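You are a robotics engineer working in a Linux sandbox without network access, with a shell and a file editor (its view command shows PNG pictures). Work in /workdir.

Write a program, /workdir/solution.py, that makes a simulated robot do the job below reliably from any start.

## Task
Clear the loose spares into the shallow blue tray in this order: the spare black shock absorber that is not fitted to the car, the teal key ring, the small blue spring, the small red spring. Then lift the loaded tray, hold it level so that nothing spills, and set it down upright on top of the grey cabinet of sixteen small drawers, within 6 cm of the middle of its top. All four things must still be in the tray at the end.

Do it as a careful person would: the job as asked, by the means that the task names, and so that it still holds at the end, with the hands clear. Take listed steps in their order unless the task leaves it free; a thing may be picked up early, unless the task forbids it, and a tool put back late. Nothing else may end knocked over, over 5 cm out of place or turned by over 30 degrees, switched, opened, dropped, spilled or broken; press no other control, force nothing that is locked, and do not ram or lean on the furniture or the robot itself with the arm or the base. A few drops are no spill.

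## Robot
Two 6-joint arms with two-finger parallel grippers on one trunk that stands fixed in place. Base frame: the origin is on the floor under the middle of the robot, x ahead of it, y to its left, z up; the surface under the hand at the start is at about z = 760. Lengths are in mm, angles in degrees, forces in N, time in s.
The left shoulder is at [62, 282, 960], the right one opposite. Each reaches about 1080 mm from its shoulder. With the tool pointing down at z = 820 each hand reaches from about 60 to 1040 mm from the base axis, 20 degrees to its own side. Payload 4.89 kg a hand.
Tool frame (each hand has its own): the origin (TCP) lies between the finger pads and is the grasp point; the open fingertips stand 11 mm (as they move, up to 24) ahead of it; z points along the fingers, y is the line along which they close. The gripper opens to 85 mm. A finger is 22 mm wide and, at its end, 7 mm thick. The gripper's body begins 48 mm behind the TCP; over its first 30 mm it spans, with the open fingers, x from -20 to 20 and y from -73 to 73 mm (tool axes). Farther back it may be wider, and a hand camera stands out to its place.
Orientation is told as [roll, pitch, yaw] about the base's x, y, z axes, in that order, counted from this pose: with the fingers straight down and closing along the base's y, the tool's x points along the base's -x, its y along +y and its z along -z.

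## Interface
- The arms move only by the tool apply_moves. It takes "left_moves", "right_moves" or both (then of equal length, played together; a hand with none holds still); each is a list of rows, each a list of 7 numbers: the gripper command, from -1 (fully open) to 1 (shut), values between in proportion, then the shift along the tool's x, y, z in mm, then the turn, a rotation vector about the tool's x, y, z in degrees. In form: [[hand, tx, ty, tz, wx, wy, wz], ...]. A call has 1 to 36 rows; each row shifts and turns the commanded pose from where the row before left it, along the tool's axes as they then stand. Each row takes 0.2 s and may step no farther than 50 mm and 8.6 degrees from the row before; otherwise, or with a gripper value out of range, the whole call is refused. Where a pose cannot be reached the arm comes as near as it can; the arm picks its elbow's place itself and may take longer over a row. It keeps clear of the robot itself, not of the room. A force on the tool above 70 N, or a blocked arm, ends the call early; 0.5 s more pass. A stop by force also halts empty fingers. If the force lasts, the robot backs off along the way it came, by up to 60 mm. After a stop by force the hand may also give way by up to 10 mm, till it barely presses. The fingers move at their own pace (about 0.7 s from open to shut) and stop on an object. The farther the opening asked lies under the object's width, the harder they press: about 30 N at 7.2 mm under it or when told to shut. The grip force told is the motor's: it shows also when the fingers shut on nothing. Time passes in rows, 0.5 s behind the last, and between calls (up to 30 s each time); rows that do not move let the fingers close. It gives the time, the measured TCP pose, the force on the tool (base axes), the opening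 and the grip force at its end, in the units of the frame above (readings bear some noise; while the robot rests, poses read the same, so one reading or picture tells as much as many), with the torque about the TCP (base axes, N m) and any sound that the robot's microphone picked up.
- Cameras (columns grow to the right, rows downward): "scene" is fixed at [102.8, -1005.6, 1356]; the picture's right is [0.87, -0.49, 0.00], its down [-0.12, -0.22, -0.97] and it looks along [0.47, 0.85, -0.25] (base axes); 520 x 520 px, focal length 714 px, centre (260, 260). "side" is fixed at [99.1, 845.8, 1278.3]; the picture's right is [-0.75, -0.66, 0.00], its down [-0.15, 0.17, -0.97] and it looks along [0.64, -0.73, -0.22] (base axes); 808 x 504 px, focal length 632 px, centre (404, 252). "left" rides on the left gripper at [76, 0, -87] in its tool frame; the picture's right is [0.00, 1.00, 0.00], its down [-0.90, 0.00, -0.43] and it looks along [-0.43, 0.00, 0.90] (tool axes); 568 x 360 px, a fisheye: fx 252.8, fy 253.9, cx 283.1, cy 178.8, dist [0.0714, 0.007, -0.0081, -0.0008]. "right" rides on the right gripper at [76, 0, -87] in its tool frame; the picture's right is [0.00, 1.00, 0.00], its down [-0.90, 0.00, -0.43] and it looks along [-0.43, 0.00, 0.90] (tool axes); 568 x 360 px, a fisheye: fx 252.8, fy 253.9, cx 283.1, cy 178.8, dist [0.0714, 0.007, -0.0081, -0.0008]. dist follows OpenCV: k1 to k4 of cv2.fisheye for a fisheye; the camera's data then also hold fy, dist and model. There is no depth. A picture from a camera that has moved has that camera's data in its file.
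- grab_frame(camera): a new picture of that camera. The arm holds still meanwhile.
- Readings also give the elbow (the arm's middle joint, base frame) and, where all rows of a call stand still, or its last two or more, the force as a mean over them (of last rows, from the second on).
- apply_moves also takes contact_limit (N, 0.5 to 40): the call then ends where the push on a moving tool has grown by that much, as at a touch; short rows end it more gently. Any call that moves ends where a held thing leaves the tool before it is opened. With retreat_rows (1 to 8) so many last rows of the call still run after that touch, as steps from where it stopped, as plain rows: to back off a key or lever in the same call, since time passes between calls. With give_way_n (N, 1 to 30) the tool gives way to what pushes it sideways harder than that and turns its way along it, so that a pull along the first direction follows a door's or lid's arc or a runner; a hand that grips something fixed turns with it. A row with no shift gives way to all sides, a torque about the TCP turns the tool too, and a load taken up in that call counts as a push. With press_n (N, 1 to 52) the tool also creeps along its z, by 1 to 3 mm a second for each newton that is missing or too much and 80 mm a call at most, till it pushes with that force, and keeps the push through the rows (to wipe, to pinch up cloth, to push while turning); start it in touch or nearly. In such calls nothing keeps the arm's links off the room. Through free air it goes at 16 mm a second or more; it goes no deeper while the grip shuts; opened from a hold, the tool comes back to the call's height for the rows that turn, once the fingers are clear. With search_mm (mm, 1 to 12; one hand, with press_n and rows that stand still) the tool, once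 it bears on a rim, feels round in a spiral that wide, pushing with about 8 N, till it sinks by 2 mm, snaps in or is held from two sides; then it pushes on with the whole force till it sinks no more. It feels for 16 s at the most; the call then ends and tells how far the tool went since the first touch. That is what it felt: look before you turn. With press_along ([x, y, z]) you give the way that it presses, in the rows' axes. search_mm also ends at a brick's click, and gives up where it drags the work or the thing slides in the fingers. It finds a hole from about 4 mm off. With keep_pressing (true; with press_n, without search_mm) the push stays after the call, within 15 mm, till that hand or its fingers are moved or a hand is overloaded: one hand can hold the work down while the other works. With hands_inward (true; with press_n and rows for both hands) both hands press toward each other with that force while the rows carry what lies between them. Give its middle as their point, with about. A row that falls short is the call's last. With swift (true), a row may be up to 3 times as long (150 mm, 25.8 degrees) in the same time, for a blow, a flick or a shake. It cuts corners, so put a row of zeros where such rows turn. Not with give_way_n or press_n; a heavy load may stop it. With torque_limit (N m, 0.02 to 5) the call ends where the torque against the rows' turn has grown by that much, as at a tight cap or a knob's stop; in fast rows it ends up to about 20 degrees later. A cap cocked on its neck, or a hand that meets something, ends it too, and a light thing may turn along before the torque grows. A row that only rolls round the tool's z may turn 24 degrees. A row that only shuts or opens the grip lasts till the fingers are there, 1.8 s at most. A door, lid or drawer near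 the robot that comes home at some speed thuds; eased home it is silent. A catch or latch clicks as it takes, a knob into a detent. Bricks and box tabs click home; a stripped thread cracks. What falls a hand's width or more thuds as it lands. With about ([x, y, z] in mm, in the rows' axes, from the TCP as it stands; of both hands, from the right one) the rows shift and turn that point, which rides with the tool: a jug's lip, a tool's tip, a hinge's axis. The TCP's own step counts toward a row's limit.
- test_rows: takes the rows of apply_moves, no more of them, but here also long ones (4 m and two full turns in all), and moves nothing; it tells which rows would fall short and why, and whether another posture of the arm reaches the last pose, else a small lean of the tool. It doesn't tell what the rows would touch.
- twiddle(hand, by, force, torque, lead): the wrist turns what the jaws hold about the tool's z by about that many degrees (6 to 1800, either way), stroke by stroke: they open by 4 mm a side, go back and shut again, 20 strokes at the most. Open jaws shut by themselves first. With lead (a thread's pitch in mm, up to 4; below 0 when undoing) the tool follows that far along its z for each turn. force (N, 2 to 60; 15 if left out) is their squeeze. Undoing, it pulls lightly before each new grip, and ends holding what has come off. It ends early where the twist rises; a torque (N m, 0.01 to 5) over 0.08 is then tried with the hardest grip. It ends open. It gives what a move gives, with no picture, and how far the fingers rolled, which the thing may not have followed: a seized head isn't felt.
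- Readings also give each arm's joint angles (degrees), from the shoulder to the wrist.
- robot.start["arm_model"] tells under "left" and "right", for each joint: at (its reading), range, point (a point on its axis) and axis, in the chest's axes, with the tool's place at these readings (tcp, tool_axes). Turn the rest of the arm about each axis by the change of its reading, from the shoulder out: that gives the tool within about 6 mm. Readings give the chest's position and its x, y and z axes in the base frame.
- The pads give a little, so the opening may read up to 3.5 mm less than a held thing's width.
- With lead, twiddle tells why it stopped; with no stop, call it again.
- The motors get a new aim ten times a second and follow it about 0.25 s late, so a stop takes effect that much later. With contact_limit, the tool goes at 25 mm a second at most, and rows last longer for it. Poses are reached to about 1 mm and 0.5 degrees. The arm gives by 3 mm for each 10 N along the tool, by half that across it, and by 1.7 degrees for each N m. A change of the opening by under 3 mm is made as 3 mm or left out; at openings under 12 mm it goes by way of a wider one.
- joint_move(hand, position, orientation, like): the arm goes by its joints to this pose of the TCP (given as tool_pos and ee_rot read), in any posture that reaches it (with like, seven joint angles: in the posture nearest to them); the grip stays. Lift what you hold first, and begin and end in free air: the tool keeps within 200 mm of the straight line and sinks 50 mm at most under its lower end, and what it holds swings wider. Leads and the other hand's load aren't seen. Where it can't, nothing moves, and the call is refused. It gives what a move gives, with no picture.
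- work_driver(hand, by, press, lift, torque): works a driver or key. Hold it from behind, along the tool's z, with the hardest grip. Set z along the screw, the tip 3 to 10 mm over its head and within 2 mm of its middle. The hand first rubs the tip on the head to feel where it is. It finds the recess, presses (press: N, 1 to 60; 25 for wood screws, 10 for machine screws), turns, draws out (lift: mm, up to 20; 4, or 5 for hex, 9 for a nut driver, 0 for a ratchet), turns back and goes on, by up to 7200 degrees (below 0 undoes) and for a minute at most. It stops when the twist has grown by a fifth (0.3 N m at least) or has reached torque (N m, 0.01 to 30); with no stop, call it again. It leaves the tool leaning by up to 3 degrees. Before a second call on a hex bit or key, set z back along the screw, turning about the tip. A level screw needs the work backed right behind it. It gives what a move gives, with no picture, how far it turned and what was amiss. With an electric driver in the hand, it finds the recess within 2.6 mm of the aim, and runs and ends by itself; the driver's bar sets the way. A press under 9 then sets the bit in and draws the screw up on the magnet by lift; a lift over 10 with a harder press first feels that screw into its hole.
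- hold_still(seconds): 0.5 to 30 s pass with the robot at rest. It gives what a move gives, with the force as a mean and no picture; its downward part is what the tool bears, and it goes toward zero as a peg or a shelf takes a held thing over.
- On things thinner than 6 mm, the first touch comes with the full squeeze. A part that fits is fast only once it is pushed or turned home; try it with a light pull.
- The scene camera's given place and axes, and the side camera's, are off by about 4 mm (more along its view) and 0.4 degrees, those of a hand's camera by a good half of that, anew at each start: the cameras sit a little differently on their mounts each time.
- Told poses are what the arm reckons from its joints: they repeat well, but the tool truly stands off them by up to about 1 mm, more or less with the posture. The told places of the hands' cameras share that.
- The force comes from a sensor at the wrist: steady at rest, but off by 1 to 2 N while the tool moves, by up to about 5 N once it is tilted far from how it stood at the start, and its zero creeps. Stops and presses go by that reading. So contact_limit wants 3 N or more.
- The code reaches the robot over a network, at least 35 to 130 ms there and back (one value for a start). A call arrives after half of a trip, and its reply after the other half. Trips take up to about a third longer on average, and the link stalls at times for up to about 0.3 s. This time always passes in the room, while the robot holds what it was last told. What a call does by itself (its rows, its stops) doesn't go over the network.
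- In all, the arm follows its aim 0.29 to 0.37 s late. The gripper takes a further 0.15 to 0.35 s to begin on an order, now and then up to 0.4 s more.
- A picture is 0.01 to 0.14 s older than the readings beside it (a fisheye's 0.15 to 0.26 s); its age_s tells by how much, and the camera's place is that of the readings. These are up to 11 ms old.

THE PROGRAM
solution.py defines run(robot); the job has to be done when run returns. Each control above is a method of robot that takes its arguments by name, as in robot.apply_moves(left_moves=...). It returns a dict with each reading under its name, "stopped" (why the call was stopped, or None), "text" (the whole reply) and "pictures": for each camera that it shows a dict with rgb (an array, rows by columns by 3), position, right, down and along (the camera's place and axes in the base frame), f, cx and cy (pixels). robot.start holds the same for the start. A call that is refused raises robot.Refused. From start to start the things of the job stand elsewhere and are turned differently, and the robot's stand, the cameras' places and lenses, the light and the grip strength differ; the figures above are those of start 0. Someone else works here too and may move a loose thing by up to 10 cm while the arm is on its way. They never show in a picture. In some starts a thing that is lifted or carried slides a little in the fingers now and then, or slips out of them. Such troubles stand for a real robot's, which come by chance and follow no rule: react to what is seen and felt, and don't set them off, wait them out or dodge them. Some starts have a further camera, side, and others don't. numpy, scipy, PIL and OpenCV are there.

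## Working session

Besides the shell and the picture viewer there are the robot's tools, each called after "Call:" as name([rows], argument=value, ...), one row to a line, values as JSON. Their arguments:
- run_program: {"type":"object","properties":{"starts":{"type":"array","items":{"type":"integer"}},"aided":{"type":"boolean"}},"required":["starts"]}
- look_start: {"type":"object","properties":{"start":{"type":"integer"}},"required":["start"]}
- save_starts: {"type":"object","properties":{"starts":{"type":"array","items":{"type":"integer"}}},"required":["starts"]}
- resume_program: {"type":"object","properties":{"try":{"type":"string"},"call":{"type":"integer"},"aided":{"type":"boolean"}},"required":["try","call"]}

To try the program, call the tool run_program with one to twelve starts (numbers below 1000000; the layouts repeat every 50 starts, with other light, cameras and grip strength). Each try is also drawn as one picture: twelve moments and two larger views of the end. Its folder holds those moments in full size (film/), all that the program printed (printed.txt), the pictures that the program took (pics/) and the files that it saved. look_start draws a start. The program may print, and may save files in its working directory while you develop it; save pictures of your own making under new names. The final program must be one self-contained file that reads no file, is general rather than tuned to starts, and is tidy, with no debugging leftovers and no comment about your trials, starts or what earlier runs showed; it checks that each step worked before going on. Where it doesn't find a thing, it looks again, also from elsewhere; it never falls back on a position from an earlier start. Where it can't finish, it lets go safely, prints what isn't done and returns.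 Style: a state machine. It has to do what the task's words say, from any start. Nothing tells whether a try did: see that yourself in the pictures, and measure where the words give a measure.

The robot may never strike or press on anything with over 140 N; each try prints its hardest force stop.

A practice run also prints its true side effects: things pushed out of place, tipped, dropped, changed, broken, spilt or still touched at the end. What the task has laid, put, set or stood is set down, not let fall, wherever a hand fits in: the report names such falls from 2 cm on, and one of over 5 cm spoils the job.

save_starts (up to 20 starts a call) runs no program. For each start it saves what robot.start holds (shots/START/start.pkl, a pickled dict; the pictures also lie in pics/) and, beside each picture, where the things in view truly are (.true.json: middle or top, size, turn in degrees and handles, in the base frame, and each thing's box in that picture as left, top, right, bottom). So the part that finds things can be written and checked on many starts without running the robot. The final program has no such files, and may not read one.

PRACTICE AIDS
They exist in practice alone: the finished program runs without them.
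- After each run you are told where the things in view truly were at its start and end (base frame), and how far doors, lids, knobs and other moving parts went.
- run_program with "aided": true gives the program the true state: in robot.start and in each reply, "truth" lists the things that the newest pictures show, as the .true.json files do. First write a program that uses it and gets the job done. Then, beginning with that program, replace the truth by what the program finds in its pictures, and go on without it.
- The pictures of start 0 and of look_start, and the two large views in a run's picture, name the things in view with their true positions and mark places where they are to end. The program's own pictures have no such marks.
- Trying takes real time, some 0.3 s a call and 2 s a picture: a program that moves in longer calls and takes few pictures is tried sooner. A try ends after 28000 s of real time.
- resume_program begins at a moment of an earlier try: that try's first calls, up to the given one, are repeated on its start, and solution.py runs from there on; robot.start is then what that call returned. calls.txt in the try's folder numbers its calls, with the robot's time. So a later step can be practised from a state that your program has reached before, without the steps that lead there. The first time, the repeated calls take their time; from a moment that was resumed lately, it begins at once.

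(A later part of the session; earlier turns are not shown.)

```bash
cd /workdir; cat src/d_room.py src/e_arm.py | head -c 29000
```

```text
# ---------------------------------------------------------------- what stands in the way

class Clutter:
    """What stands on the bench: the cells through which no camera has seen open ground."""
    LOW, HIGH, CELL = np.array([260.0, -560.0, BENCH_Z + 4]), np.array([1180.0, 560.0, 965.0]), 5.0

    def __init__(self, cabinet):
        self.cabinet = cabinet
        axes = [np.arange(low, high, self.CELL) for low, high in zip(self.LOW, self.HIGH)]
        self.grid = np.stack(np.meshgrid(*axes, indexing="ij"), -1).astype(np.float32)
        self.filled = box_distance(self.grid, cabinet, CABINET_SIZE) > 12
        self._distances = None

    def open_ground(self, view):
        """Pixels on the bench, on flat mats or on the room beyond; pixels on the cabinet."""
        def wide(mask):
            return cv2.morphologyEx(mask.astype(np.uint8), cv2.MORPH_OPEN, np.ones((9, 9)))

        def slope(light):
            return np.hypot(*np.gradient(np.log(light)))

        def blurred(image):
            return cv2.GaussianBlur(image, (0, 0), 2.5)

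        bench = wide((slope(view.light) < 0.035) & (neutral(view) > 0.6) & (view.light > 0.5))
        blue = wide((view.blue > 0.2) & (view.red < -0.25))
        mean = blurred(view.light)
        woven = ((blurred(np.abs(view.light - mean)) > 0.06 * mean) & (slope(mean) < 0.045)
                 & (mean > 0.14) & (mean < 0.45) & (np.abs(blurred(view.red)) < 0.15))
        woven = cv2.dilate(wide(cv2.erode(woven.astype(np.uint8), None)), np.ones((7, 7)))
        pixels = np.indices(view.shape)[::-1].transpose(1, 2, 0)
        far = self.cabinet.inward(view.on_plane(pixels, BENCH_Z))[..., 0] > CABINET_SIZE[0] / 2
        room = wide(far & (view.blue < -0.08) & (view.light > 0.25))
        cabinet = view.silhouette(self.cabinet.outward(CABINET_SHAPE))
        ground = cv2.dilate(bench | blue | woven | room, np.ones((3, 3))) > 0
        return (ground & view.open & ~cabinet,
                (wide(view.light > 0.25) > 0) & view.open & cabinet)

    def carve(self, view):
        """Free the cells that lie before open ground, or before the cabinet."""
        ground, cabinet = self.open_ground(view)
        cells = self.grid[self.filled]
        kind = view.lookup(ground + 2 * cabinet, cells)
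        eye = self.cabinet.inward(view.origin)
        local = self.cabinet.inward(cells[kind == 2])
        before = np.any((np.abs(local) > CABINET_SIZE / 2) & (local * eye > 0)
                        & (np.abs(eye) > CABINET_SIZE / 2) & [True, True, False], axis=1)
        keep = kind == 0
        keep[kind == 2] = ~before
        self.filled[self.filled] = keep
        self._distances = None

    def forget(self, pose, size):
        """Free the cells of a thing that is tracked by itself."""
        self.filled[self.filled] = box_distance(self.grid[self.filled], pose, size) > 0
        self._distances = None

    def distance(self, points):
        """Distance to the columns that rise from the bench; cells that float are only unseen."""
        if self._distances is None:
            solid = self.filled.copy()
            for level in range(10, solid.shape[2]):
                solid[:, :, level] &= solid[:, :, level - 3:level].any(axis=2)
            solid = np.logical_or.accumulate(solid[:, :, ::-1], axis=2)[:, :, ::-1]
            self._distances = ndimage.distance_transform_edt(~solid, sampling=self.CELL)
        index = np.moveaxis((points - self.LOW) / self.CELL, -1, 0)
        return (ndimage.map_coordinates(self._distances, index, order=1, mode="nearest")
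                + np.maximum(points[..., 2] - self.HIGH[2], 0))


class Room:
    """What the arms have to keep clear of, and where the things of the job were last seen.

    The places of the spares on the bench are in the base frame, those of the tray's contents
    in the tray's. The tray is None while it is in a hand or not found.
    """
    UNSEEN_CORNER = Pose.level([1000.0, -720.0, 1200.0]), np.array([560.0, 600.0, 600.0])

    def __init__(self):
        self.cabinet = self.clutter = self.tray = None
        self.spares, self.contents = {}, {}

    @property
    def cabinet_top(self):
        return self.cabinet.outward(CABINET_SIZE * UP)

    def ground_under(self, point):
        over_cabinet = (np.abs(self.cabinet.inward(point)[:2]) < CABINET_SIZE[:2] / 2).all()
        return np.array([*point[:2], self.cabinet_top[2] if over_cabinet else BENCH_Z])

    def take_in(self, views):
        """Learn from views what else stands on the bench."""
        for view in views:
            self.clutter.carve(view)
        if self.tray is not None:
            self.clutter.forget(self.tray, TRAY_SIZE + [12, 12, 60])
        for spare, place in self.spares.items():
            pose = Pose.level([*place.pose.at[:2], BENCH_Z], place.pose.yaw)
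            top = place.pose.at[2] + place.size[2] - BENCH_Z
            self.clutter.forget(pose, (*place.size[:2] + 14, top + 12))
            if spare.kind == "fob":
                self.clutter.forget(pose @ Pose.level([20, 0, 0]), (40, 50, top + 8))

    def find_spare(self, views, spare, z, near=None):
        """The place of a spare outside the tray that two or more views agree on, or None."""
        for _, point, group in candidates(views, spare, z):
            in_tray = self.tray is not None and box_distance(point, self.tray, TRAY_SIZE + 6 * UP) < 0
            too_far = near is not None and np.linalg.norm(point - near) > 200
            if len(group) > 1 and not in_tray and not too_far:
                return place_of(spare, group, z)
        return None

    def furniture_gaps(self, points):
        """Distance to the cabinet, to its drawers' pulls and to where the cameras do not look."""
        boxes = [self.UNSEEN_CORNER]
        if self.cabinet is not None:
            pulls = self.cabinet @ Pose.level([-CABINET_SIZE[0] / 2, 0, 30])
            boxes += [(self.cabinet, CABINET_SIZE),
                      (pulls, (2 * DRAWER_PULL, *CABINET_SIZE[1:] - 30))]
        return np.min([box_distance(points, *box) for box in boxes], axis=0)

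    def thing_gaps(self, points, ignore=()):
        """Distance to the nearest loose thing."""
        boxes = {spare: (place.pose, place.size) for spare, place in self.spares.items()}
        if self.tray is not None:
            boxes["tray"] = self.tray, TRAY_SIZE
            boxes.update({spare: (self.tray @ place.pose, place.size)
                          for spare, place in self.contents.items()})
        gaps = [box_distance(points, *box) for thing, box in boxes.items() if thing not in ignore]
        if self.clutter is not None:
            gaps.append(self.clutter.distance(points))
        return np.min(gaps + [np.full(points.shape[:-1], 200.0)], axis=0)

    def gaps(self, points, ignore=()):
        return np.minimum(self.thing_gaps(points, ignore), self.furniture_gaps(points))

    def risk(self, centres, radii, margins, ignore=()):
        """For each row of spheres: 0 if clear by their margins, 1 at a touch, inf at furniture."""
        furniture = self.furniture_gaps(centres) - margins / 2
        gaps = np.minimum(self.thing_gaps(centres, ignore), furniture)
        gaps = np.where(margins > 10, np.minimum(gaps, centres[..., 2] - BENCH_Z), gaps)
        risk = np.maximum(1 - (gaps - radii) / margins, 0)
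        hits = (furniture - radii < -3).any(axis=-1)
        return np.where(hits, np.inf, risk.max(axis=-1) + 0.03 * risk.sum(axis=-1))


# ---------------------------------------------------------------- the arms

def hand_spheres(opening):
    """The gripper, its camera and the wrist's last link as (x, y, z, radius, margin)."""
    tip, half = fingertip_depth(opening), opening / 2
    spheres = [(0, 0, -72, 26, 15), (-44, 0, -97, 24, 15), (84, 0, -97, 23, 15)]
    spheres += [(0, 0, z, 41, 15) for z in range(-125, -270, -35)]
    for side in (1, -1):
        spheres += [(x, side * (half + 3.5), tip - 4, 4, 5) for x in (-7.5, 0, 7.5)]
        spheres += [(x, side * (half + 7), tip - back, 7, 6)
                    for x in (-4, 4) for back in (13, 24, 35)]
        spheres += [(x, side * (half + 14), tip - 48, 13, 9) for x in (-7, 7)]
        spheres += [(0, side * (0.6 * half + 30), tip - 68, 19, 12),
                    (0, side * (0.25 * half + 44), -78, 21, 15)]
    return np.array(spheres, float)


@dataclass
class Load:
    """What a hand holds: a box standing on a pose in the tool frame, and the jaws' opening."""
    pose: Pose
    size: np.ndarray
    width: float

    def spheres(self):
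        radius = min(self.size) / 2
        spans = [np.linspace(radius - s / 2, s / 2 - radius, int(s / 20) + 1) for s in self.size]
        centres = self.pose.outward(box_corners(*spans[:2], (self.size[2] / 2,)))
        return np.column_stack([centres, np.tile([radius, 8], (len(centres), 1))])


class Arm:
    """One arm: its readings, its camera, a model of its links, and plain moves."""
    UPPER_ARM, FOREARM, SIDE_STEP, WRIST_STEP, TOOL_LENGTH = 425.0, 392.0, 134.0, 100.0, 242.0
    LONGEST_REACH, WRIST_RANGE = 806.0, 165.0

    def __init__(self, robot, name):
        self.robot, self.name, self.side = robot, name, 1 if name == "left" else -1
        self.shoulder = np.add(robot.start["chest position"],
                               robot.start["arm_model"][name]["point"][0])
        self.rest = Pose.tool([380.0, 380.0 * self.side, 1200.0])
        self.asked_opening = FULL_OPENING
        self.mount_error, self.white = np.zeros(3), None
        self.load = None
        self.first_views = []
        self._read(robot.start)

    def _read(self, reply):
        turn = Rotation.from_euler("xyz", reply[f"{self.name}_ee_rot"], degrees=True)
        self.pose = Pose(np.array(reply[f"{self.name}_tool_pos"], float),
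                         turn.as_matrix() @ FINGERS_DOWN)
        self.opening = float(np.clip(reply[f"{self.name}_gripper_width"], 0, FULL_OPENING))

    def spheres(self, poses, opening, load=None):
        """Spheres round the arm at each pose, and how hard each pose is to take (inf: not)."""
        at, axes = np.array([p.at for p in poses]), np.array([p.axes for p in poses])
        along = axes[:, :, 2]
        wrist = at - self.TOOL_LENGTH * along
        out = wrist - self.shoulder
        radius = np.hypot(out[:, 0], out[:, 1])
        bearing = (np.arctan2(out[:, 1], out[:, 0])
                   + self.side * np.arcsin(np.minimum(self.SIDE_STEP / radius, 1)))
        ahead = np.column_stack([np.cos(bearing), np.sin(bearing), np.zeros(len(at))])
        left = np.cross(UP, ahead)
        link = unit(np.cross(along, left))
        knee = wrist - self.WRIST_STEP * link
        forearm_end = knee + self.side * self.SIDE_STEP * left
        span = forearm_end - self.shoulder
        reach = np.linalg.norm(span, axis=1, keepdims=True)
        part = (self.UPPER_ARM ** 2 - self.FOREARM ** 2 + reach ** 2) / (2 * reach)
        rise = np.sqrt(np.maximum(self.UPPER_ARM ** 2 - part ** 2, 0))
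        elbow = self.shoulder + unit(span) * part + np.cross(unit(span), left) * rise
        links = [knee + t * link for t in (-20, 15, 55)]
        links += [knee + self.side * t * left for t in (45, 90, 125, 150)]
        links += [forearm_end + t * (elbow - forearm_end) for t in np.arange(0.12, 1, 0.14)]
        hand = np.vstack([hand_spheres(opening)] + ([load.spheres()] if load else []))
        centres = np.concatenate([at[:, None] + hand[:, :3] @ axes.transpose(0, 2, 1),
                                  np.stack(links, axis=1)], axis=1)
        radii = np.append(hand[:, 3], np.full(len(links), 46.0))
        margins = np.append(hand[:, 4], np.full(len(links), 25.0))
        twist = np.degrees(np.arccos(np.clip(-(axes[:, :, 0] * link).sum(axis=1), -1, 1)))
        reach = reach[:, 0]
        strain = 0.3 * (twist / 180) ** 2 + ramp(reach, 770, self.LONGEST_REACH) ** 2
        possible = ((reach < self.LONGEST_REACH) & (reach > 230) & (radius > 200)
                    & (twist < self.WRIST_RANGE))
        return (centres, radii, margins), np.where(possible, strain, np.inf)

    def follow(self, poses, **options):
        """Move through poses, one row each. Returns why the move stopped early, or None."""
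        command = float(1 - 2 * self.asked_opening / FULL_OPENING)
        for first in range(0, len(poses), 36):
            part = poses[first:first + 36]
            rows = [[command, *before.inward(pose.at).tolist(), *before.turn_to(pose).tolist()]
                    for before, pose in zip([self.pose, *part], part)]
            try:
                reply = self.robot.apply_moves(**{f"{self.name}_moves": rows}, **options)
            except self.robot.Refused as refusal:
                return str(refusal)
            self._read(reply)
            if reply["stopped"]:
                return reply["stopped"]
            if np.linalg.norm(self.pose.at - part[-1].at) > 8:
                return "it fell short"
        return None

    def shift(self, *legs, step=8.0):
        """Move by these vectors one after the other, without turning."""
        path = [self.pose]
        for leg in legs:
            path += path[-1].steps_to(path[-1].shifted(leg), step, 5.0)
        return self.follow(path[1:])

    def grip(self, opening):
        """Open or shut the jaws and wait for them; returns the opening that they came to."""
        if opening != self.asked_opening:
            self.asked_opening = opening
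            self.follow([self.pose])
        return self.opening

    @property
    def held(self):
        """The pose of the load."""
        return self.pose @ self.load.pose

    def release(self, opening):
        """Let go of the load; returns its pose."""
        pose, self.load = self.held, None
        self.grip(opening)
        return pose

    def look(self):
        picture = self.robot.grab_frame(camera=self.name)["pictures"][self.name]
        view = View(picture, self.pose, self.opening, self.mount_error, self.white)
        self.white = view.white if self.white is None else self.white
        if self.first_views is not None:
            self.first_views.append(view)
        return view

    def calibrate(self):
        """Measure the camera's place in the views so far, and return them corrected for it."""
        views, self.first_views = self.first_views, None
        self.mount_error = measure_mount_error(views)
        return [View(v.picture, v.tool, v.opening, self.mount_error, self.white) for v in views]


# ---------------------------------------------------------------- planning

def pose_costs(room, arm, poses, opening, load=None, ignore=()):
    spheres, strain = arm.spheres(poses, opening, load)
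    return strain + 4 * room.risk(*spheres, ignore) ** 2


def eased_path(start, goal, whole_turns, step, turn):
    """Poses from start to goal that set off and arrive gently.

    The turn about the vertical is kept apart from the lean, so a level load stays level.
    """
    yaw = wrapped(goal.yaw - start.yaw) + 360 * whole_turns
    lean = start.turn_to(Pose(goal.at, turned(UP, -yaw) @ goal.axes))
    rows = max(np.linalg.norm(goal.at - start.at) / step, (abs(yaw) + np.linalg.norm(lean)) / turn)
    if rows < 0.01:
        return []
    count = int(rows) + 3
    speeds = np.minimum(np.minimum(np.arange(1, count + 1), np.arange(count, 0, -1)) / 2, 1)
    parts = (np.cumsum(speeds) / speeds.sum())[:, None]
    axes = (Rotation.from_rotvec(parts * yaw * UP, degrees=True).as_matrix() @ start.axes
            @ Rotation.from_rotvec(parts * lean, degrees=True).as_matrix())
    return [Pose(start.at + part * (goal.at - start.at), a) for part, a in zip(parts, axes)]


def plan_route(room, arm, goal, step=42.0, turn=7.5, ignore=()):
    """The best way for the tool to the goal (straight, or up, over and down), or None."""
    start = arm.pose
    routes = [[]]
    for lift, pull in product((0, 30, 60, 110, 180, 260), (0, 120, 240)):
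        height = max(start.at[2], goal.at[2]) + lift
        routes.append([Pose(np.array([max(end.at[0] - pull, min(end.at[0], 420)), end.at[1], height]),
                            end.axes) for end in (start, goal)])
    best_cost, best = np.inf, None
    other_way = -np.sign(wrapped(goal.yaw - start.yaw))
    for corners, whole_turns in product(routes, (0, other_way)):
        stops = [start, *corners, goal]
        turning = len(corners) // 2
        path = [pose for index, (a, b) in enumerate(zip(stops, stops[1:]))
                for pose in eased_path(a, b, whole_turns * (index == turning), step, turn)]
        if not path:
            return []
        spheres, strain = arm.spheres(path, arm.opening, arm.load)
        if np.isinf(strain[2:]).any():
            continue
        centres, radii, margins = spheres
        between = (centres[1:] + centres[:-1]) / 2
        risk = room.risk(np.concatenate([centres[2:], between[1:]]), radii + 8, margins + 2, ignore)
        cost = 10 * (np.minimum(risk, 10) ** 2).sum() + len(path)
        if cost < best_cost and np.isfinite(room.risk(centres[2:], radii, margins, ignore)).all():
            best_cost, best = cost, path
    return best


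def viewing_poses(room, arm, point, seen_at, yaws):
    """Clear tool poses of one orientation that have the point at each of seen_at in the tool
    frame, or as much to one side. Returns their cost and the poses; yaws are in order of liking.
    """
    poses, costs = [], []
    for (rank, yaw), pitch, roll, aside in product(enumerate(yaws), range(0, 45, 8),
                                                   (0, -15, 15), (0, -40, 40)):
        axes = Pose.tool(point, yaw, pitch, roll).axes
        poses += [Pose(point - axes @ np.add(at, (0, aside, 0)), axes) for at in seen_at]
        costs.append(0.15 * rank + (pitch / 25) ** 2 + (roll / 20) ** 2 + (aside / 50) ** 2)
    costs += pose_costs(room, arm, poses, arm.opening, arm.load).reshape(len(costs), -1).sum(axis=1)
    first = costs.argmin() * len(seen_at)
    return costs.min(), poses[first:first + len(seen_at)]


@dataclass
class Grasp:
    """A tool pose, the opening on the way there, the width gripped, and the skew to it."""
    arm: Arm
    pose: Pose
    opening: float
    width: float
    cost: float
    skew: float = 0.0


def jaws_at(point, ground, yaw, pitch, roll, width):
    """The tool pose whose jaws, shut to width, hold the point with their lowest corner at ground."""
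    axes = Pose.tool(point, yaw, pitch, roll).axes
    tip = np.array([np.clip(pitch / 5, -4, 4), 0, fingertip_depth(width)])
    corners = box_corners((-11, 11), (-width / 2 - 7, width / 2 + 7), (tip[2],))
    height = ground - ((corners - tip) @ axes[2]).min()
    on_axis = point + axes[:, 2] * (height - point[2]) / axes[2, 2]
    return Pose(on_axis - axes @ tip, axes)


def ranked(room, grasps, ignore):
    """The grasps that can be reached, also from above, the cheapest first."""
    for arm, opening in {(grasp.arm, grasp.opening) for grasp in grasps}:
        group = [g for g in grasps if g.arm is arm and g.opening == opening]
        costs = [pose_costs(room, arm, [g.pose.shifted(lift * UP) for g in group], opening,
                            ignore=ignore) for lift in (0, HOVER)]
        for grasp, cost in zip(group, np.max(costs, axis=0)):
            grasp.cost += cost
    return sorted((g for g in grasps if np.isfinite(g.cost)), key=lambda g: g.cost)


def tip_height(spare, place):
    """How far above the ground the fingertips take a spare."""
    return 9.0 if place.upright else 0.7 if spare.kind == "fob" else 2.0


def spare_grasps(room, arms, spare, place):
    """Ways to take a spare from above, across its length; the jaws square up a skewed one."""
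    skews = (range(-90, 90, 15) if place.upright
             else {"shock": (-8, 0, 8), "spring": (-20, -10, 0, 10, 20),
                   "fob": range(-50, 51, 10)}[spare.kind])
    rolls = (0, -4, 4) if spare.kind == "fob" else (0, -4, 4, -8, 8)
    point = place.middle - (4 * place.pose.axes[:, 0] if spare.kind == "fob" else 0)
    grasps = []
    for skew, flip, pitch, roll in product(skews, (0, 180), range(-36, 37, 6), rolls):
        slant = 0 if place.upright else np.radians(skew)
        pose = jaws_at(point, place.pose.at[2] + tip_height(spare, place),
                       place.pose.yaw + skew + flip, pitch, roll, spare.width)
        opening = round(np.hypot(spare.length * np.sin(slant), spare.width * np.cos(slant))) + 15
        cost = (pitch / 22) ** 2 + (roll / 5) ** 2 + (slant / 0.4) ** 2
        grasps += [Grasp(arm, pose, opening, spare.width, cost, skew) for arm in arms]
    return ranked(room, grasps, (spare,))


def tray_grasps(room, arms, tray, pitches, pinches=False):
    """Ways to take the tray across its width or, with pinches, by one of its walls."""
    holds = [([x, 0], 0, TRAY_SIZE[1], FULL_OPENING, 2.5, (x / 25) ** 2)
             for x in range(-24, 25, 12)]
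    if pinches:
        ends = (TRAY_SIZE - TRAY_WALL) / 2
        for side, along in product((1, -1), (-20, 0, 20)):
            cost = 0.5 + (along / 25) ** 2
            holds += [([along, side * ends[1]], 0, TRAY_WALL, 17.0, 6.0, cost),
                      ([side * ends[0], along / 2], 90, TRAY_WALL, 17.0, 6.0, cost + 0.3)]
    grasps = []
    for (spot, yaw, width, opening, lift, cost), flip, pitch in product(holds, (0, 180), pitches):
        pose = jaws_at(tray.outward([*spot, 11]), tray.at[2] + lift, tray.yaw + yaw + flip,
                       pitch, 0, width)
        grasps += [Grasp(arm, pose, opening, width, cost + (pitch / 40) ** 2) for arm in arms]
    return ranked(room, grasps, ("tray",))


def cabinet_spot(room, arm, tray_in_hand):
    """The tool pose that stands the held tray near the middle of the cabinet, with its cost."""
    poses, costs = [], []
    for x, y, yaw in product((0, -8, -16), (-15, 0, 15), range(0, 360, 10)):
        tray = room.cabinet @ Pose.level([x, y, CABINET_SIZE[2]], yaw)
        poses.append(tray @ tray_in_hand.inverse())
        costs.append((x / 25) ** 2 + (y / 30) ** 2)
    costs = costs + pose_costs(room, arm, [p.shifted(SKIM * UP) for p in poses],
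                               FULL_OPENING, ignore=("tray",))
    return costs.min(), poses[costs.argmin()]


def final_grasps(room, arms, tray, count=1):
    """The best few grasps of the tray from which the same arm can stand it on the cabinet."""
    best = []
    for grasp in tray_grasps(room, arms, tray, (-28, -22, -16, 0, 16, 22, 28)):
        if len(best) == count and grasp.cost >= best[-1].cost:
            break
        grasp.cost += cabinet_spot(room, grasp.arm, grasp.pose.inverse() @ tray)[0]
        if np.isfinite(grasp.cost):
            best = sorted(best + [grasp], key=lambda g: g.cost)[:count]
    return best


def tray_handicap(room, arms, tray):
    """How awkward it is to load the tray where it stands, and to take it up from there."""
    over = [tray @ Pose.tool([x, 0, 30], yaw) for x in (-20, 20) for yaw in (90, -90)]
    loading = [pose_costs(room, arm, over, 25.0, ignore=("tray", *room.contents))
               .reshape(2, 2).min(axis=1).max() for arm in arms]
    return min((grasp.cost for grasp in final_grasps(room, arms, tray)), default=np.inf) + loading[1]


def open_spots(room, near):
    """Points on the bench within easy reach, the most open and the nearest first."""
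    spots = ground_grid((460, -200), (760, 260), 15.0, BENCH_Z).reshape(-1, 3)
    clearance = np.minimum(room.gaps(spots + 8 * UP, ignore=("tray", *room.contents)), 130)
    return spots[np.argsort(0.1 * np.linalg.norm(spots - near, axis=1) - clearance)]


def way_into_the_open(room, point):
    """A short level shift that takes a point away from what stands near it."""
    shifts = np.array([25 * turned(UP, yaw)[:, 0] for yaw in range(0, 360, 20)])
    return shifts[(room.gaps(point + shifts) + room.gaps(point + shifts + 60 * UP)).argmax()]


def better_stand(room, arms, grasp):
    """A clear, handy place on the bench to which this grasp can bring the tray, or None."""
    in_hand = grasp.pose.inverse() @ room.tray
    best_cost, best = np.inf, None
    for spot, turn in product(open_spots(room, room.tray.at)[:12:4], range(-90, 91, 30)):
        tray = Pose.level(spot, room.tray.yaw + turn)
        cost = (turn / 150) ** 2 + pose_costs(room, grasp.arm, [tray @ in_hand.inverse()],
                                              grasp.opening, ignore=("tray", *room.contents))[0]
        if cost < best_cost:
            cost += tray_handicap(room, arms, tray)
        if cost < best_cost:
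            best_cost, best = cost, tray
    return best


def footprint(spare, size):
    """Points on the ground that a spare covers, in its own frame."""
    points = ground_grid(-size / 2, size / 2 + 0.1, 2.0, 0).reshape(-1, 3)
    x, y = np.abs(points[:, 0]), np.abs(points[:, 1])
    if spare.kind == "shock":
        return points[(x < 25) | (y < 4)]
    if spare.kind == "fob":
        ring_and_chain = ground_grid((8, -6), (33, 19), 2.0, 0).reshape(-1, 3)
        return np.vstack([points[x / 22 + y / 16 < 1.1], ring_and_chain])
    return points[np.hypot(x, y) < size[0] / 2 + 1]


def tray_spot(room, arm, spare, load, slack):
    """The tool pose that lays the held spare on a free part of the tray's floor, with its cost.

    The spare is given slack at both ends. Where walls or earlier spares leave the fingers no
    room, the pose is a little higher.
    """
    grid = ground_grid((-100, -100), (100, 100), 1.0, 0)
    beyond = np.maximum(np.abs(grid[..., 0]) - TRAY_SIZE[0] / 2,
                        np.abs(grid[..., 1]) - TRAY_SIZE[1] / 2) + TRAY_WALL
    heights = np.where(beyond > -1, TRAY_SIZE[2] - TRAY_FLOOR, 0.0)
    for other, place in room.contents.items():
        index = (place.pose.outward(footprint(other, place.size))[:, :2] + 100).round().astype(int)
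        np.maximum.at(heights, tuple(np.clip(index, 0, 199).T), place.size[2])
    heights = ndimage.maximum_filter(heights, 3)
    room_left = ndimage.distance_transform_edt(heights == 0)

    opening = load.width + RELEASE_GAP
    tip = fingertip_depth(opening)
    fingers = np.array([[x, side * (opening / 2 + y), tip - back] for side in (1, -1)
                        for x, (y, back) in product((-11, -4, 4, 11), ((0, 0), (7, 0), (7, 10)))]
                       + [[x, side * (opening / 2 + 13.5), tip - 5]
                          for side, x in product((1, -1), (-8, 0, 8))])
    fingers, body = load.pose.inward(fingers), footprint(spare, load.size)
    loose = np.vstack([body + [slack, 0, 0], body - [slack, 0, 0]])
    spots = ground_grid((-38, -26), (39, 27), 2.0, 0).reshape(-1, 1, 3)
    poses, costs = [], []
    for yaw in range(0, 360, 10):
        def under(field, points):
            index = (spots + points @ turned(UP, yaw).T + 100).round().astype(int)
            return field[index[..., 0], index[..., 1]]

        raised = np.maximum(under(heights, fingers) + 0.5 - fingers[:, 2], 0).max(axis=1)
        rests_on = under(heights, body).max(axis=1)
        cost = (np.maximum(raised, rests_on) / 6 + 3 * (rests_on > 0)
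                + 50 * (under(beyond, body).max(axis=1) > -1)
                + 2 * ramp(under(room_left, body).min(axis=1), 5, 0) ** 2
                + 2 * ramp(under(beyond, loose).max(axis=1), -3, 1) ** 2
                + 0.3 * ramp(under(room_left, fingers).min(axis=1), 3, 0)
                - (spare.kind != "spring") * np.minimum(np.abs(spots[:, 0, 0]), 22) / 7)
        for index in np.argsort(cost)[:4]:
            lift = TRAY_FLOOR + max(raised[index], rests_on[index])
            spot = Pose.level(spots[index, 0] + lift * UP, yaw)
            poses.append(room.tray @ spot @ load.pose.inverse())
            costs.append(cost[index])
    costs = costs + pose_costs(room, arm, poses, opening, ignore=("tray", *room.contents))
    costs += arm.spheres([pose.shifted(HOVER * UP) for pose in poses], opening)[1]
    return costs.min(), poses[costs.argmin()]
```

```bash
cd /workdir; cat src/f_job.py; cat devwrap.py
```

```text
# ---------------------------------------------------------------- the job

class Setback(Exception):
    """A step did not work; the job goes on from a fresh look."""


class Job:
    """The state machine. A state is a method that returns the next state, or None at the end.

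    choose -> find_cabinet, scan_bench                       (what is where)
           -> locate -> pick -> put -> inspect               (once for each spare)
           -> take_tray or shift_tray -> set_tray -> inspect (to the cabinet, or to a handier place)
           -> finish
    A setback in any state leads to recover, and too many of them to give_up.
    """
    HIGH_VIEWS = (((500, 200, 1250), 0, 15), ((700, 250, 1250), 0, 15))
    BENCH_VIEWS = {
        "left": (((600, 380, 1000), -30, 0), ((720, 230, 980), -90, 0), ((760, -40, 960), -25, 15),
                 ((620, 20, 980), -90, 0), ((450, 100, 1000), 0, 0)),
        "right": (((430, -300, 1000), 0, 0), ((640, -400, 940), 45, 0), ((790, -200, 930), 10, 10),
                  ((740, -100, 960), 110, 0), ((620, -200, 980), 90, 0))}
    SEARCH_SHIFTS = np.array([(0, 0, 0), (-30, 70, 20), (-50, -70, 20)])
    MOST_STEPS, MOST_SETBACKS = 160, 20

    def __init__(self, robot):
        self.arms = Arm(robot, "left"), Arm(robot, "right")
        self.room = Room()
        self.spare = self.stand = self.taken_from = None
        self.laid, self.hidden, self.inspected = {}, set(), True
        self.tries, self.tried_grasps = Counter(), []

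    def run(self):
        state = self.choose
        while state is not None:
            self.tries["step"] += 1
            if self.tries["step"] > self.MOST_STEPS or self.tries["setback"] > self.MOST_SETBACKS:
                state = self.give_up
            try:
                state = state()
            except Setback as setback:
                print(f"Setback: {setback}.")
                self.tries["setback"] += 1
                state = self.recover

    # ---- moves and looks that the states share

    def go(self, arm, goal):
        """Take an arm to a pose, with the other one out of its way."""
        for other in self.arms:
            if other is not arm and np.linalg.norm(other.pose.at - other.rest.at) > 20:
                self.travel(other, other.rest)
        self.travel(arm, goal)

    def travel(self, arm, goal):
        pace = {"step": 25.0, "turn": 5.0} if arm.load else {}
        path = plan_route(self.room, arm, goal, **pace)
        if path is None:
            raise Setback(f"there is no clear way for the {arm.name} arm")
        stopped = arm.follow(path)
        self.check_grip(arm)
        if stopped:
            raise Setback(f"the {arm.name} arm stopped: {stopped}")

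    def lower(self, arm, goal, feel=0.0):
        """Come down to the goal, and by feel farther; returns how far above it a touch came."""
        near = goal.shifted(3 * UP)
        path = arm.pose.steps_to(near.shifted(18 * UP), 5.0, 2.0)
        path += path[-1].steps_to(near, 2.0, 2.0)
        path += near.steps_to(goal.shifted(-feel * UP), 0.8, 2.0)
        arm.follow(path, contact_limit=4)
        self.check_grip(arm)
        return arm.pose.at[2] - goal.at[2]

    def lift(self, arm, height):
        """Lift the load; next to the cabinet, first draw it out from under the drawers' pulls."""
        cabinet = self.room.cabinet
        corners = cabinet.inward(arm.held.outward(box_around(arm.load.size)))
        draw = min(corners[:, 0].max() + CABINET_SIZE[0] / 2 + 2 * DRAWER_PULL, 25)
        in_front = (np.abs(corners).min(axis=0)[1:] < CABINET_SIZE[1:] / 2).all()
        legs = [3 * UP, -draw * cabinet.axes[:, 0]] if draw > 0 and in_front else []
        arm.shift(*legs, height * UP, step=6)
        self.check_grip(arm)

    def close_on(self, arm, pose, size, width):
        arm.grip(0)
        arm.load = Load(arm.pose.inverse() @ pose, size, max(arm.opening, width - 4))
        self.check_grip(arm)

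    def check_grip(self, arm):
        if arm.load and arm.opening < 0.6 * arm.load.width:
            self.lose_load(arm)

    def lose_load(self, arm):
        """The load is not in the hand: it is to be looked for under it, and in the tray if near."""
        room, spare = self.room, self.spare
        below = Pose.level(room.ground_under(arm.held.at), arm.held.yaw)
        if spare is None:
            room.tray, self.inspected = below, False
        else:
            room.spares[spare] = Place(below, arm.load.size)
            if room.tray and np.linalg.norm(below.at - room.tray.at) < 150:
                room.contents[spare] = Place(Pose.level(TRAY_FLOOR * UP), spare.size)
                self.inspected = False
        arm.load = None
        raise Setback(f"the {spare.name if spare else 'tray'} is not in the hand")

    def best_of(self, grasps):
        """The cheapest grasp, counting against each how like it is to those already tried."""
        def likeness(pose):
            return sum(np.exp(-(np.linalg.norm(pose.at - old.at)
                                + np.linalg.norm(pose.turn_to(old))) / 15)
                       for old in self.tried_grasps)

        if not grasps:
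            raise Setback("there is no room for a grasp")
        best = min(grasps[:200], key=lambda grasp: grasp.cost + 1.5 * likeness(grasp.pose))
        self.tried_grasps.append(best.pose)
        self.arm = best.arm
        return best

    def look_at(self, arms, point, seen_at, yaws):
        """Views of a point by the arm that is best placed for it."""
        plans = [(*viewing_poses(self.room, arm, point, seen_at, yaws), arm) for arm in arms]
        cost, poses, arm = min(plans, key=lambda plan: plan[0] - plan[2].side * point[1] / 400)
        if not np.isfinite(cost):
            raise Setback("there is no place to look from")
        views = []
        for pose in poses:
            self.go(arm, pose)
            views.append(arm.look())
        return views

    def look_at_tray(self, arm, aside=0):
        """Find the tray from close above, after a search round its last place if need be."""
        room = self.room
        if self.tray_is_up:
            close, searches = (0, aside, 85), [(0, 70, 100), (0, -70, 100)]
        else:
            close, searches = (50, aside, 105), [(40, 0, 220), (90, 120, 220), (0, -120, 220)]
        seen_at = close
        for _ in range(6):
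            last = room.tray
            yaws = sorted(range(-150, 151, 30), key=lambda y: abs(wrapped(y - arm.pose.yaw - 180)))
            view, = self.look_at([arm], last.at + 10 * UP, [seen_at], yaws)
            tray = find_tray([view], last.at - 190, last.at + 190, last.at[2])
            if tray is not None:
                room.tray = tray.facing_like(last)
                if seen_at is close and np.linalg.norm(tray.at - last.at) < 30:
                    return view
                seen_at = close
            elif searches:
                seen_at = searches.pop(0)
            else:
                break
        room.tray, self.inspected = None, False
        raise Setback("the tray is not where it was")

    def confirm_tray(self, arm):
        """Look for the tray under the hand; returns the motion from where it was thought to be."""
        last = self.room.tray
        tray = fit_tray([arm.look()], last)
        if tray is None or np.linalg.norm(tray.at - last.at) > 6:
            raise Setback("the tray has moved")
        self.room.tray = tray
        return tray @ last.inverse()

    def look_at_held_tray(self, arm):
        """Make sure that the tray is in the hand, and measure how it sits there."""
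        view = arm.look()
        for reach in (12, 30):
            tray = fit_tray([view], arm.held, free=range(6), reaches=(reach, 12, 8, 5, 3, 3))
            if tray is not None and np.linalg.norm(tray.at - arm.held.at) < 20:
                arm.load.pose = arm.pose.inverse() @ tray
                return
        if arm.opening < 1.5:
            self.lose_load(arm)

    @property
    def tray_is_up(self):
        return self.room.tray is not None and self.room.tray.at[2] > self.room.cabinet_top[2] - 20

    # ---- states: what is where

    def choose(self):
        room = self.room
        if room.cabinet is None:
            return self.find_cabinet
        if self.arm.load:
            return self.set_tray if not self.spare else self.put if room.tray else self.scan_bench
        if room.tray and not self.inspected:
            return self.inspect
        self.spare = next((spare for spare in SPARES if spare not in room.contents), None)
        if room.tray is None or self.spare not in (None, *room.spares):
            return self.scan_bench
        if self.tray_is_up:
            centred = np.linalg.norm(room.tray.at - room.cabinet_top) < 50
            return self.shift_tray if self.spare else self.finish if centred else self.take_tray
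        if self.tries["shift"] < 4 and tray_handicap(room, self.arms, room.tray) > 2.5:
            return self.shift_tray
        return self.locate if self.spare else self.take_tray

    def find_cabinet(self):
        left, right = self.arms
        if self.tries["cabinet"] == len(self.SEARCH_SHIFTS):
            return self.give_up
        shift = self.SEARCH_SHIFTS[self.tries["cabinet"]]
        self.tries["cabinet"] += 1
        for arm in (right, left):
            self.travel(arm, arm.rest)
            arm.look()
        views = []
        for at, yaw, pitch in self.HIGH_VIEWS:
            self.go(left, Pose.tool(at + shift, yaw, pitch))
            views.append(left.look())
        self.room.cabinet = find_cabinet(views)
        return self.choose

    def scan_bench(self):
        room, first = self.room, self.room.clutter is None
        if self.tries["scan"] == len(self.SEARCH_SHIFTS):
            return self.give_up
        shift = self.SEARCH_SHIFTS[self.tries["scan"]]
        self.tries["scan"] += 1
        views = []
        for arm in self.arms:
            poses = [Pose.tool(at + shift, yaw, pitch) for at, yaw, pitch in self.BENCH_VIEWS[arm.name]]
            for pose, cost in zip(poses, pose_costs(room, arm, poses, arm.opening, arm.load)):
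                if cost < 4:
                    self.go(arm, pose)
                    views.append(arm.look())
        if first:
            early = {arm: arm.calibrate() for arm in self.arms}
            views = [view for arm in self.arms for view in early[arm] if view.origin[2] < 1200]
            room.cabinet = fit_cabinet(sum(early.values(), []), room.cabinet) or room.cabinet
            room.clutter = Clutter(room.cabinet)
        room.tray = room.tray or find_tray(views, (250, -550), (1100, 550))
        for spare in SPARES:
            if spare not in (*room.spares, *room.contents) and not (self.arm.load and spare is self.spare):
                place = room.find_spare(views, spare, BENCH_Z + 15)
                if place is not None:
                    room.spares[spare] = place
                elif spare in self.laid:
                    room.contents[spare] = self.laid[spare]
                    self.hidden.add(spare)
        room.take_in(sum(early.values(), []) if first else views)
        if room.tray and (self.arm.load or self.spare in (None, *room.spares, *room.contents)):
            self.tries["scan"] = 0
        return self.choose

    def inspect(self):
        """See that the spares which are taken to be in the tray are there, and where."""
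        room = self.room
        unseen = set(room.contents)
        for aside in (0, 45, -45):
            seen = spares_in_tray(self.look_at_tray(self.arm, aside), room.tray)
            for spare in unseen & seen.keys():
                place = room.contents[spare]
                place.pose = seen[spare].facing_like(place.pose)
                room.spares.pop(spare, None)
            unseen -= seen.keys()
            self.hidden -= seen.keys()
            if unseen <= self.hidden:
                break
        for spare in unseen - self.hidden:
            print(f"The {spare.name} does not show in the tray.")
            del room.contents[spare]
        self.inspected = True
        return self.choose

    # ---- states: a spare

    def locate(self):
        room, spare = self.room, self.spare
        last = room.spares[spare].middle
        for height, yaws in ((125, (0, -30, 30, -60, 60, -90, 90)), (190, (90, -90, 60, -60, 0))):
            views = self.look_at(self.arms, last, ((30, 55, height), (30, -55, height)), yaws)
            place = room.find_spare(views, spare, last[2], near=last)
            if place is not None:
                room.spares[spare] = place
                room.take_in(views)
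                close = height < 150 and np.linalg.norm(place.middle - last) < 40
                return self.pick if close else self.locate
        del room.spares[spare]
        raise Setback(f"the {spare.name} is not where it was")

    def pick(self):
        room, spare = self.room, self.spare
        place = room.spares[spare]
        grasp = self.best_of(spare_grasps(room, self.arms, spare, place))
        arm = grasp.arm
        arm.grip(grasp.opening)
        self.go(arm, grasp.pose.shifted(HOVER * UP))
        seen = [s for s in sightings(arm.look(), spare, place.middle[2]) if s.miss(place.middle) < 6]
        if not seen:
            raise Setback(f"the {spare.name} does not show under the hand")
        shift = seen[0].at_height(place.middle[2]) - place.middle
        above = self.lower(arm, grasp.pose.shifted(shift), feel=0 if place.upright else 12)
        if above > 4:
            raise Setback(f"something is in the way of the {spare.name}")
        if not place.upright:
            rise = (above + tip_height(spare, place)
                    + fingertip_depth(grasp.width) - fingertip_depth(grasp.opening))
            shift = seen[0].at_height(place.middle[2] + rise) - place.middle
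            arm.shift(grasp.pose.at + shift - arm.pose.at)
        squared = Pose.level(place.pose.at + shift, place.pose.yaw + grasp.skew)
        self.close_on(arm, squared, place.size, spare.width)
        del room.spares[spare]
        doubtful = abs(arm.opening - spare.width) > 3 or (abs(grasp.skew) > 20 and not place.upright)
        if doubtful and self.tries["regrip", spare] < 3:
            self.tries["regrip", spare] += 1
            arm.shift(way_into_the_open(room, place.middle), step=4)
            room.spares[spare] = Place(arm.release(grasp.opening), place.size)
            arm.shift(HOVER * UP)
            arm.grip(FULL_OPENING)
            return self.locate
        self.lift(arm, HOVER)
        return self.put

    def put(self):
        room, spare, arm = self.room, self.spare, self.arm
        self.look_at_tray(arm)
        slack = (2 if spare.kind == "spring" else 5) + 5 * self.tries["put", spare]
        cost, goal = tray_spot(room, arm, spare, arm.load, slack)
        if not np.isfinite(cost):
            raise Setback("the hand cannot reach into the tray")
        self.go(arm, goal.shifted(35 * UP))
        goal = self.confirm_tray(arm) @ goal
        above = self.lower(arm, goal, feel=3)
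        self.confirm_tray(arm)
        if above > (8 if self.tries["put", spare] < 2 else 19):
            self.tries["put", spare] += 1
            raise Setback(f"the {spare.name} met something above the tray's floor")
        size = arm.load.size
        pose = room.tray.inverse() @ arm.release(arm.opening + RELEASE_GAP)
        self.laid[spare] = room.contents[spare] = Place(pose, size)
        self.inspected = False
        arm.shift(HOVER * UP)
        arm.grip(FULL_OPENING)
        return self.inspect

    # ---- states: the tray

    def shift_tray(self):
        """Take up the tray, by a wall if need be, to stand it where there is room round it."""
        def grasps(arms):
            return tray_grasps(self.room, arms, self.room.tray, (-20, 0, 20), pinches=True)

        self.tries["shift"] += 1
        self.look_at_tray(next((grasp.arm for grasp in grasps(self.arms)), self.arm))
        grasp = self.best_of(grasps(self.arms))
        stand = better_stand(self.room, self.arms, grasp)
        if stand is None:
            raise Setback("there is no better place for the tray")
        return self.take_up(grasp, stand)

    def take_tray(self):
        self.look_at_tray(next((grasp.arm for grasp in final_grasps(self.room, self.arms, self.room.tray)), self.arm))
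        return self.take_up(self.best_of(final_grasps(self.room, self.arms, self.room.tray, 3)), None)

    def take_up(self, grasp, stand):
        room, arm = self.room, grasp.arm
        self.spare, self.stand = None, stand
        arm.grip(grasp.opening)
        self.go(arm, grasp.pose.shifted(HOVER * UP))
        goal = self.confirm_tray(arm) @ grasp.pose
        if self.lower(arm, goal) > 3:
            raise Setback("something is in the way of the tray")
        self.confirm_tray(arm)
        self.close_on(arm, room.tray, TRAY_SIZE, grasp.width)
        self.taken_from, room.tray = room.tray, None
        self.lift(arm, SKIM)
        return self.set_tray

    def set_tray(self):
        """Carry the tray level to its stand on the bench or, with none, to the cabinet."""
        room, arm = self.room, self.arm
        self.look_at_held_tray(arm)
        for back in (0,) if self.stand else (170, 0):
            self.go(arm, self.tray_goal(arm).shifted(SKIM * UP - back * room.cabinet.axes[:, 0]))
            self.look_at_held_tray(arm)
        goal = self.tray_goal(arm)
        if self.lower(arm, goal, feel=8) > 16:
            raise Setback("something is under the tray")
        held = arm.release(min(arm.opening + 14, FULL_OPENING))
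        room.tray, self.inspected = Pose.level(room.ground_under(held.at), held.yaw), False
        arm.shift(SKIM * UP, step=6)
        if not self.tray_is_up:
            arm.shift((HOVER - SKIM) * UP)
            arm.grip(FULL_OPENING)
        return self.inspect

    def tray_goal(self, arm):
        if self.stand is not None:
            return self.stand @ arm.load.pose.inverse()
        cost, goal = cabinet_spot(self.room, arm, arm.load.pose)
        if not np.isfinite(cost):
            self.stand = self.taken_from
            raise Setback("the tray has turned in the hand, and needs a new grip")
        return goal

    # ---- states: setbacks and the end

    def recover(self):
        room, arm = self.room, self.arm
        if not arm.load:
            arm.grip(max(arm.asked_opening, 20))
        if room.cabinet is not None:
            height = arm.pose.at[2] - room.ground_under(arm.pose.at)[2]
            if height < HOVER + 15:
                arm.shift((SKIM if arm.pose.at[2] > room.cabinet_top[2] else HOVER) * UP)
        self.check_grip(arm)
        if not arm.load:
            arm.grip(FULL_OPENING)
        return self.choose

    def give_up(self):
        """Set down what is held, and tell what is left to do."""
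        room, arm = self.room, self.arm
        if arm.load:
            spot = Pose.level(open_spots(room, arm.held.at)[0], arm.held.yaw)
            goal = spot @ arm.load.pose.inverse()
            with suppress(Setback):
                self.go(arm, goal.shifted(HOVER * UP))
            if arm.load:
                with suppress(Setback):
                    self.lower(arm, goal.shifted((arm.pose.at - goal.at) * (1 - UP)), feel=10)
            arm.load = None
            arm.grip(min(arm.opening + 14, FULL_OPENING))
            arm.shift(HOVER * UP)
        undone = [f"the {spare.name} is not in the tray" for spare in SPARES
                  if spare not in room.contents]
        print("Not done:", "; ".join(undone + ["the tray is not set on the cabinet."]))
        return self.park()

    def finish(self):
        for spare in self.hidden:
            print(f"The {spare.name} was laid in the tray, but could not be made out there again.")
        off = np.linalg.norm(self.room.tray.at - self.room.cabinet_top)
        print(f"Done: the loaded tray stands {off:.0f} mm from the middle of the cabinet's top.")
        return self.park()

    def park(self):
        for arm in self.arms:
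            with suppress(Setback):
                self.travel(arm, arm.rest)


def run(robot):
    Job(robot).run()


# ======== development logging
import pickle as _pickle, time as _time, traceback as _tb
_LOG = []; _TXT = open('log.txt', 'w'); _TRUTH = {}; _JOB = []; _STATE = ['']; _SNAPS = []; _NOTED = {}
def _say(*a):
    print(*a, file=_TXT, flush=True)
def _f(v): return '[' + ' '.join('%.1f' % x for x in np.ravel(v)) + ']'
def _desc(p):
    R = turned(UP, -p.yaw) @ p.axes
    if p.axes[2, 2] > 0: return '%s yaw %.1f tilt %.1f' % (_f(p.at), p.yaw, p.tilt)
    return '%s yaw %.0f pitch %.0f roll %.0f' % (_f(p.at), wrapped(p.yaw + 180), -np.degrees(np.arcsin(R[2, 0])), np.degrees(np.arcsin(R[1, 2])))
_TN = {'shock': 'shock absorber', 'fob': 'key ring', 'spring': 'shock spring'}
def _err(truth, name, mid):
    c = [x for x in truth or [] if x['name'] == name and 'centre' in x]
    if not c: return 'no truth'
    x = min(c, key=lambda x: np.linalg.norm(np.array(x['centre']) - mid))
    return 'true-est %s yaw %.0f tilt %s' % (_f(np.array(x['centre']) - mid), x.get('yaw', 0), x.get('tilt'))
class _Spy:
    def __init__(s, robot): s.r = robot; s.start = robot.start; s.Refused = robot.Refused; s.n = 0; s.truth = None
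    def __getattr__(s, name):
        def call(**kw):
            try: r = getattr(s.r, name)(**kw)
            except s.Refused as e: _say('  !! refused', e); raise
            s.n += 1
            if name == 'grab_frame': s.truth = r.get('truth')
            else:
                h = 'left' if 'left_moves' in kw else 'right'
                rows = kw.get(h + '_moves', [])
                snd = [l for l in r['text'].splitlines() if 'sound' in l.lower() or 'heard' in l.lower() or 'thud' in l]
                _say('   #%d %s %s n%d t%.0f' % (s.n, name[:5], h[0], len(rows), r['clock']), _f(r[h + '_tool_pos']), _f(r[h + '_ee_rot']), 'w', r[h + '_gripper_width'], r[h + '_finger_force'], 'F', _f(r[h + '_wrist_force']), (r['stopped'] or '')[:110], *['SOUND ' + x[:80] for x in snd])
            return r
        return call
def _new(x):
    k = (x['name'], tuple(x['centre']), x.get('yaw')); n = k not in _TRUTH; _TRUTH[k] = 1
    return n
_look = Arm.look
def _look2(arm):
    v = _look(arm); t = arm.robot.truth; job = _JOB[0]
    _LOG.append(dict(n=arm.robot.n, hand=arm.name, picture=v.picture, tool=(v.tool.at, v.tool.axes), opening=v.opening, mount=arm.mount_error.copy(), white=arm.white, truth=t, state=_STATE[0], spare=job.spare and job.spare.name))
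    new = [x for x in (t or []) if 'centre' in x and x['name'] in ('shock absorber','parts tray','key ring','shock spring') and _new(x)]
    _say('   #%d look %d %s' % (arm.robot.n, len(_LOG) - 1, arm.name[0]), ' | '.join('%s %s %.0f' % (x['name'][:9], _f(x['centre']), x.get('yaw',0)) + (' tilt %.0f' % x['tilt'] if x.get('tilt') else '') for x in new) if _STATE[0] not in ('scan_bench', 'find_cabinet') else '')
    if arm.load and t: _say('  held', job.spare.name if job.spare else 'tray', 'yaw %.0f' % arm.held.yaw, _err(t, _TN[job.spare.kind] if job.spare else 'parts tray', arm.held.outward(arm.load.size * UP / 2)))
    return v
Arm.look = _look2
def _snap(job, tag, extra=None):
    r = job.room; P = lambda p: None if p is None else (p.at.copy(), p.axes.copy())
    _SNAPS.append(dict(tag=tag, n=len(_LOG), extra=extra, cabinet=P(r.cabinet), tray=P(r.tray), filled=None if r.clutter is None else np.packbits(r.clutter.filled),
        spares={s.name: (P(p.pose), p.size) for s, p in r.spares.items()}, contents={s.name: (P(p.pose), p.size) for s, p in r.contents.items()},
        arms=[(P(a.pose), a.opening, a.load and (P(a.load.pose), a.load.size, a.load.width)) for a in job.arms], spare=job.spare and job.spare.name))
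def _notes(job):
    r = job.room; t = job.arms[0].robot.truth
    now = {s.name: _desc(p.pose) + ' ' + _f(p.size) + ' ' + '|' + _err(t, _TN[s.kind], p.middle) for s, p in r.spares.items()}
    now.update({'in tray ' + s.name: _desc(p.pose) + ' |' for s, p in r.contents.items()})
    if r.tray: now['tray'] = _desc(r.tray) + ' |' + _err(t, 'parts tray', r.tray.at + 10 * UP)
    if r.cabinet: now['cabinet'] = _desc(r.cabinet) + ' |'
        if _NOTED.get(k) != v.split('|')[0]: _NOTED[k] = v.split('|')[0]; _say('  noted', k, v)
def _wrap(name):
    f = getattr(Job, name)
    def g(self, *a, **k):
        if not a and not k:
            _notes(self); _STATE[0] = name; _say('==', name, self.spare.name if self.spare else '', 'cpu %.0f' % _time.process_time())
            if name != 'choose' or len(_SNAPS) < 3: _snap(self, name)
        try: r = f(self, *a, **k)
        except Setback as e:
            if not hasattr(e, 'said'): _say('  !!', name, e); e.said = 1
            if name == 'travel': _snap(self, 'fail', (a[0].name, a[1].at, a[1].axes))
            raise
        if name == 'lower': _say('  lower goal', _desc(a[1]), 'above %.1f' % r)
        if name == 'best_of': _say('  grasp cost %.1f skew %.0f' % (r.cost, r.skew))
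        if name in ('confirm_tray', 'look_at_tray'): _notes(self)
        if name == 'look_at_held_tray' and a[0].load: _say('  in hand', _desc(a[0].held), _err(a[0].robot.truth, 'parts tray', a[0].held.outward(10 * UP)))
        return r
    setattr(Job, name, g)
for _n, _v in list(vars(Job).items()):
    if callable(_v) and not _n.startswith('_') and _n != 'run' and not isinstance(_v, staticmethod): _wrap(_n)
def run(robot):
    try: _JOB.append(Job(_Spy(robot))); _JOB[0].run()
    except Exception:
        _say(_tb.format_exc()); print(_tb.format_exc()[-600:])
    _pickle.dump(_LOG, open('log.pkl', 'wb')); _pickle.dump((_SNAPS, {k: v for k, v in robot.start.items() if k != 'pictures'}), open('snaps.pkl', 'wb'))
```

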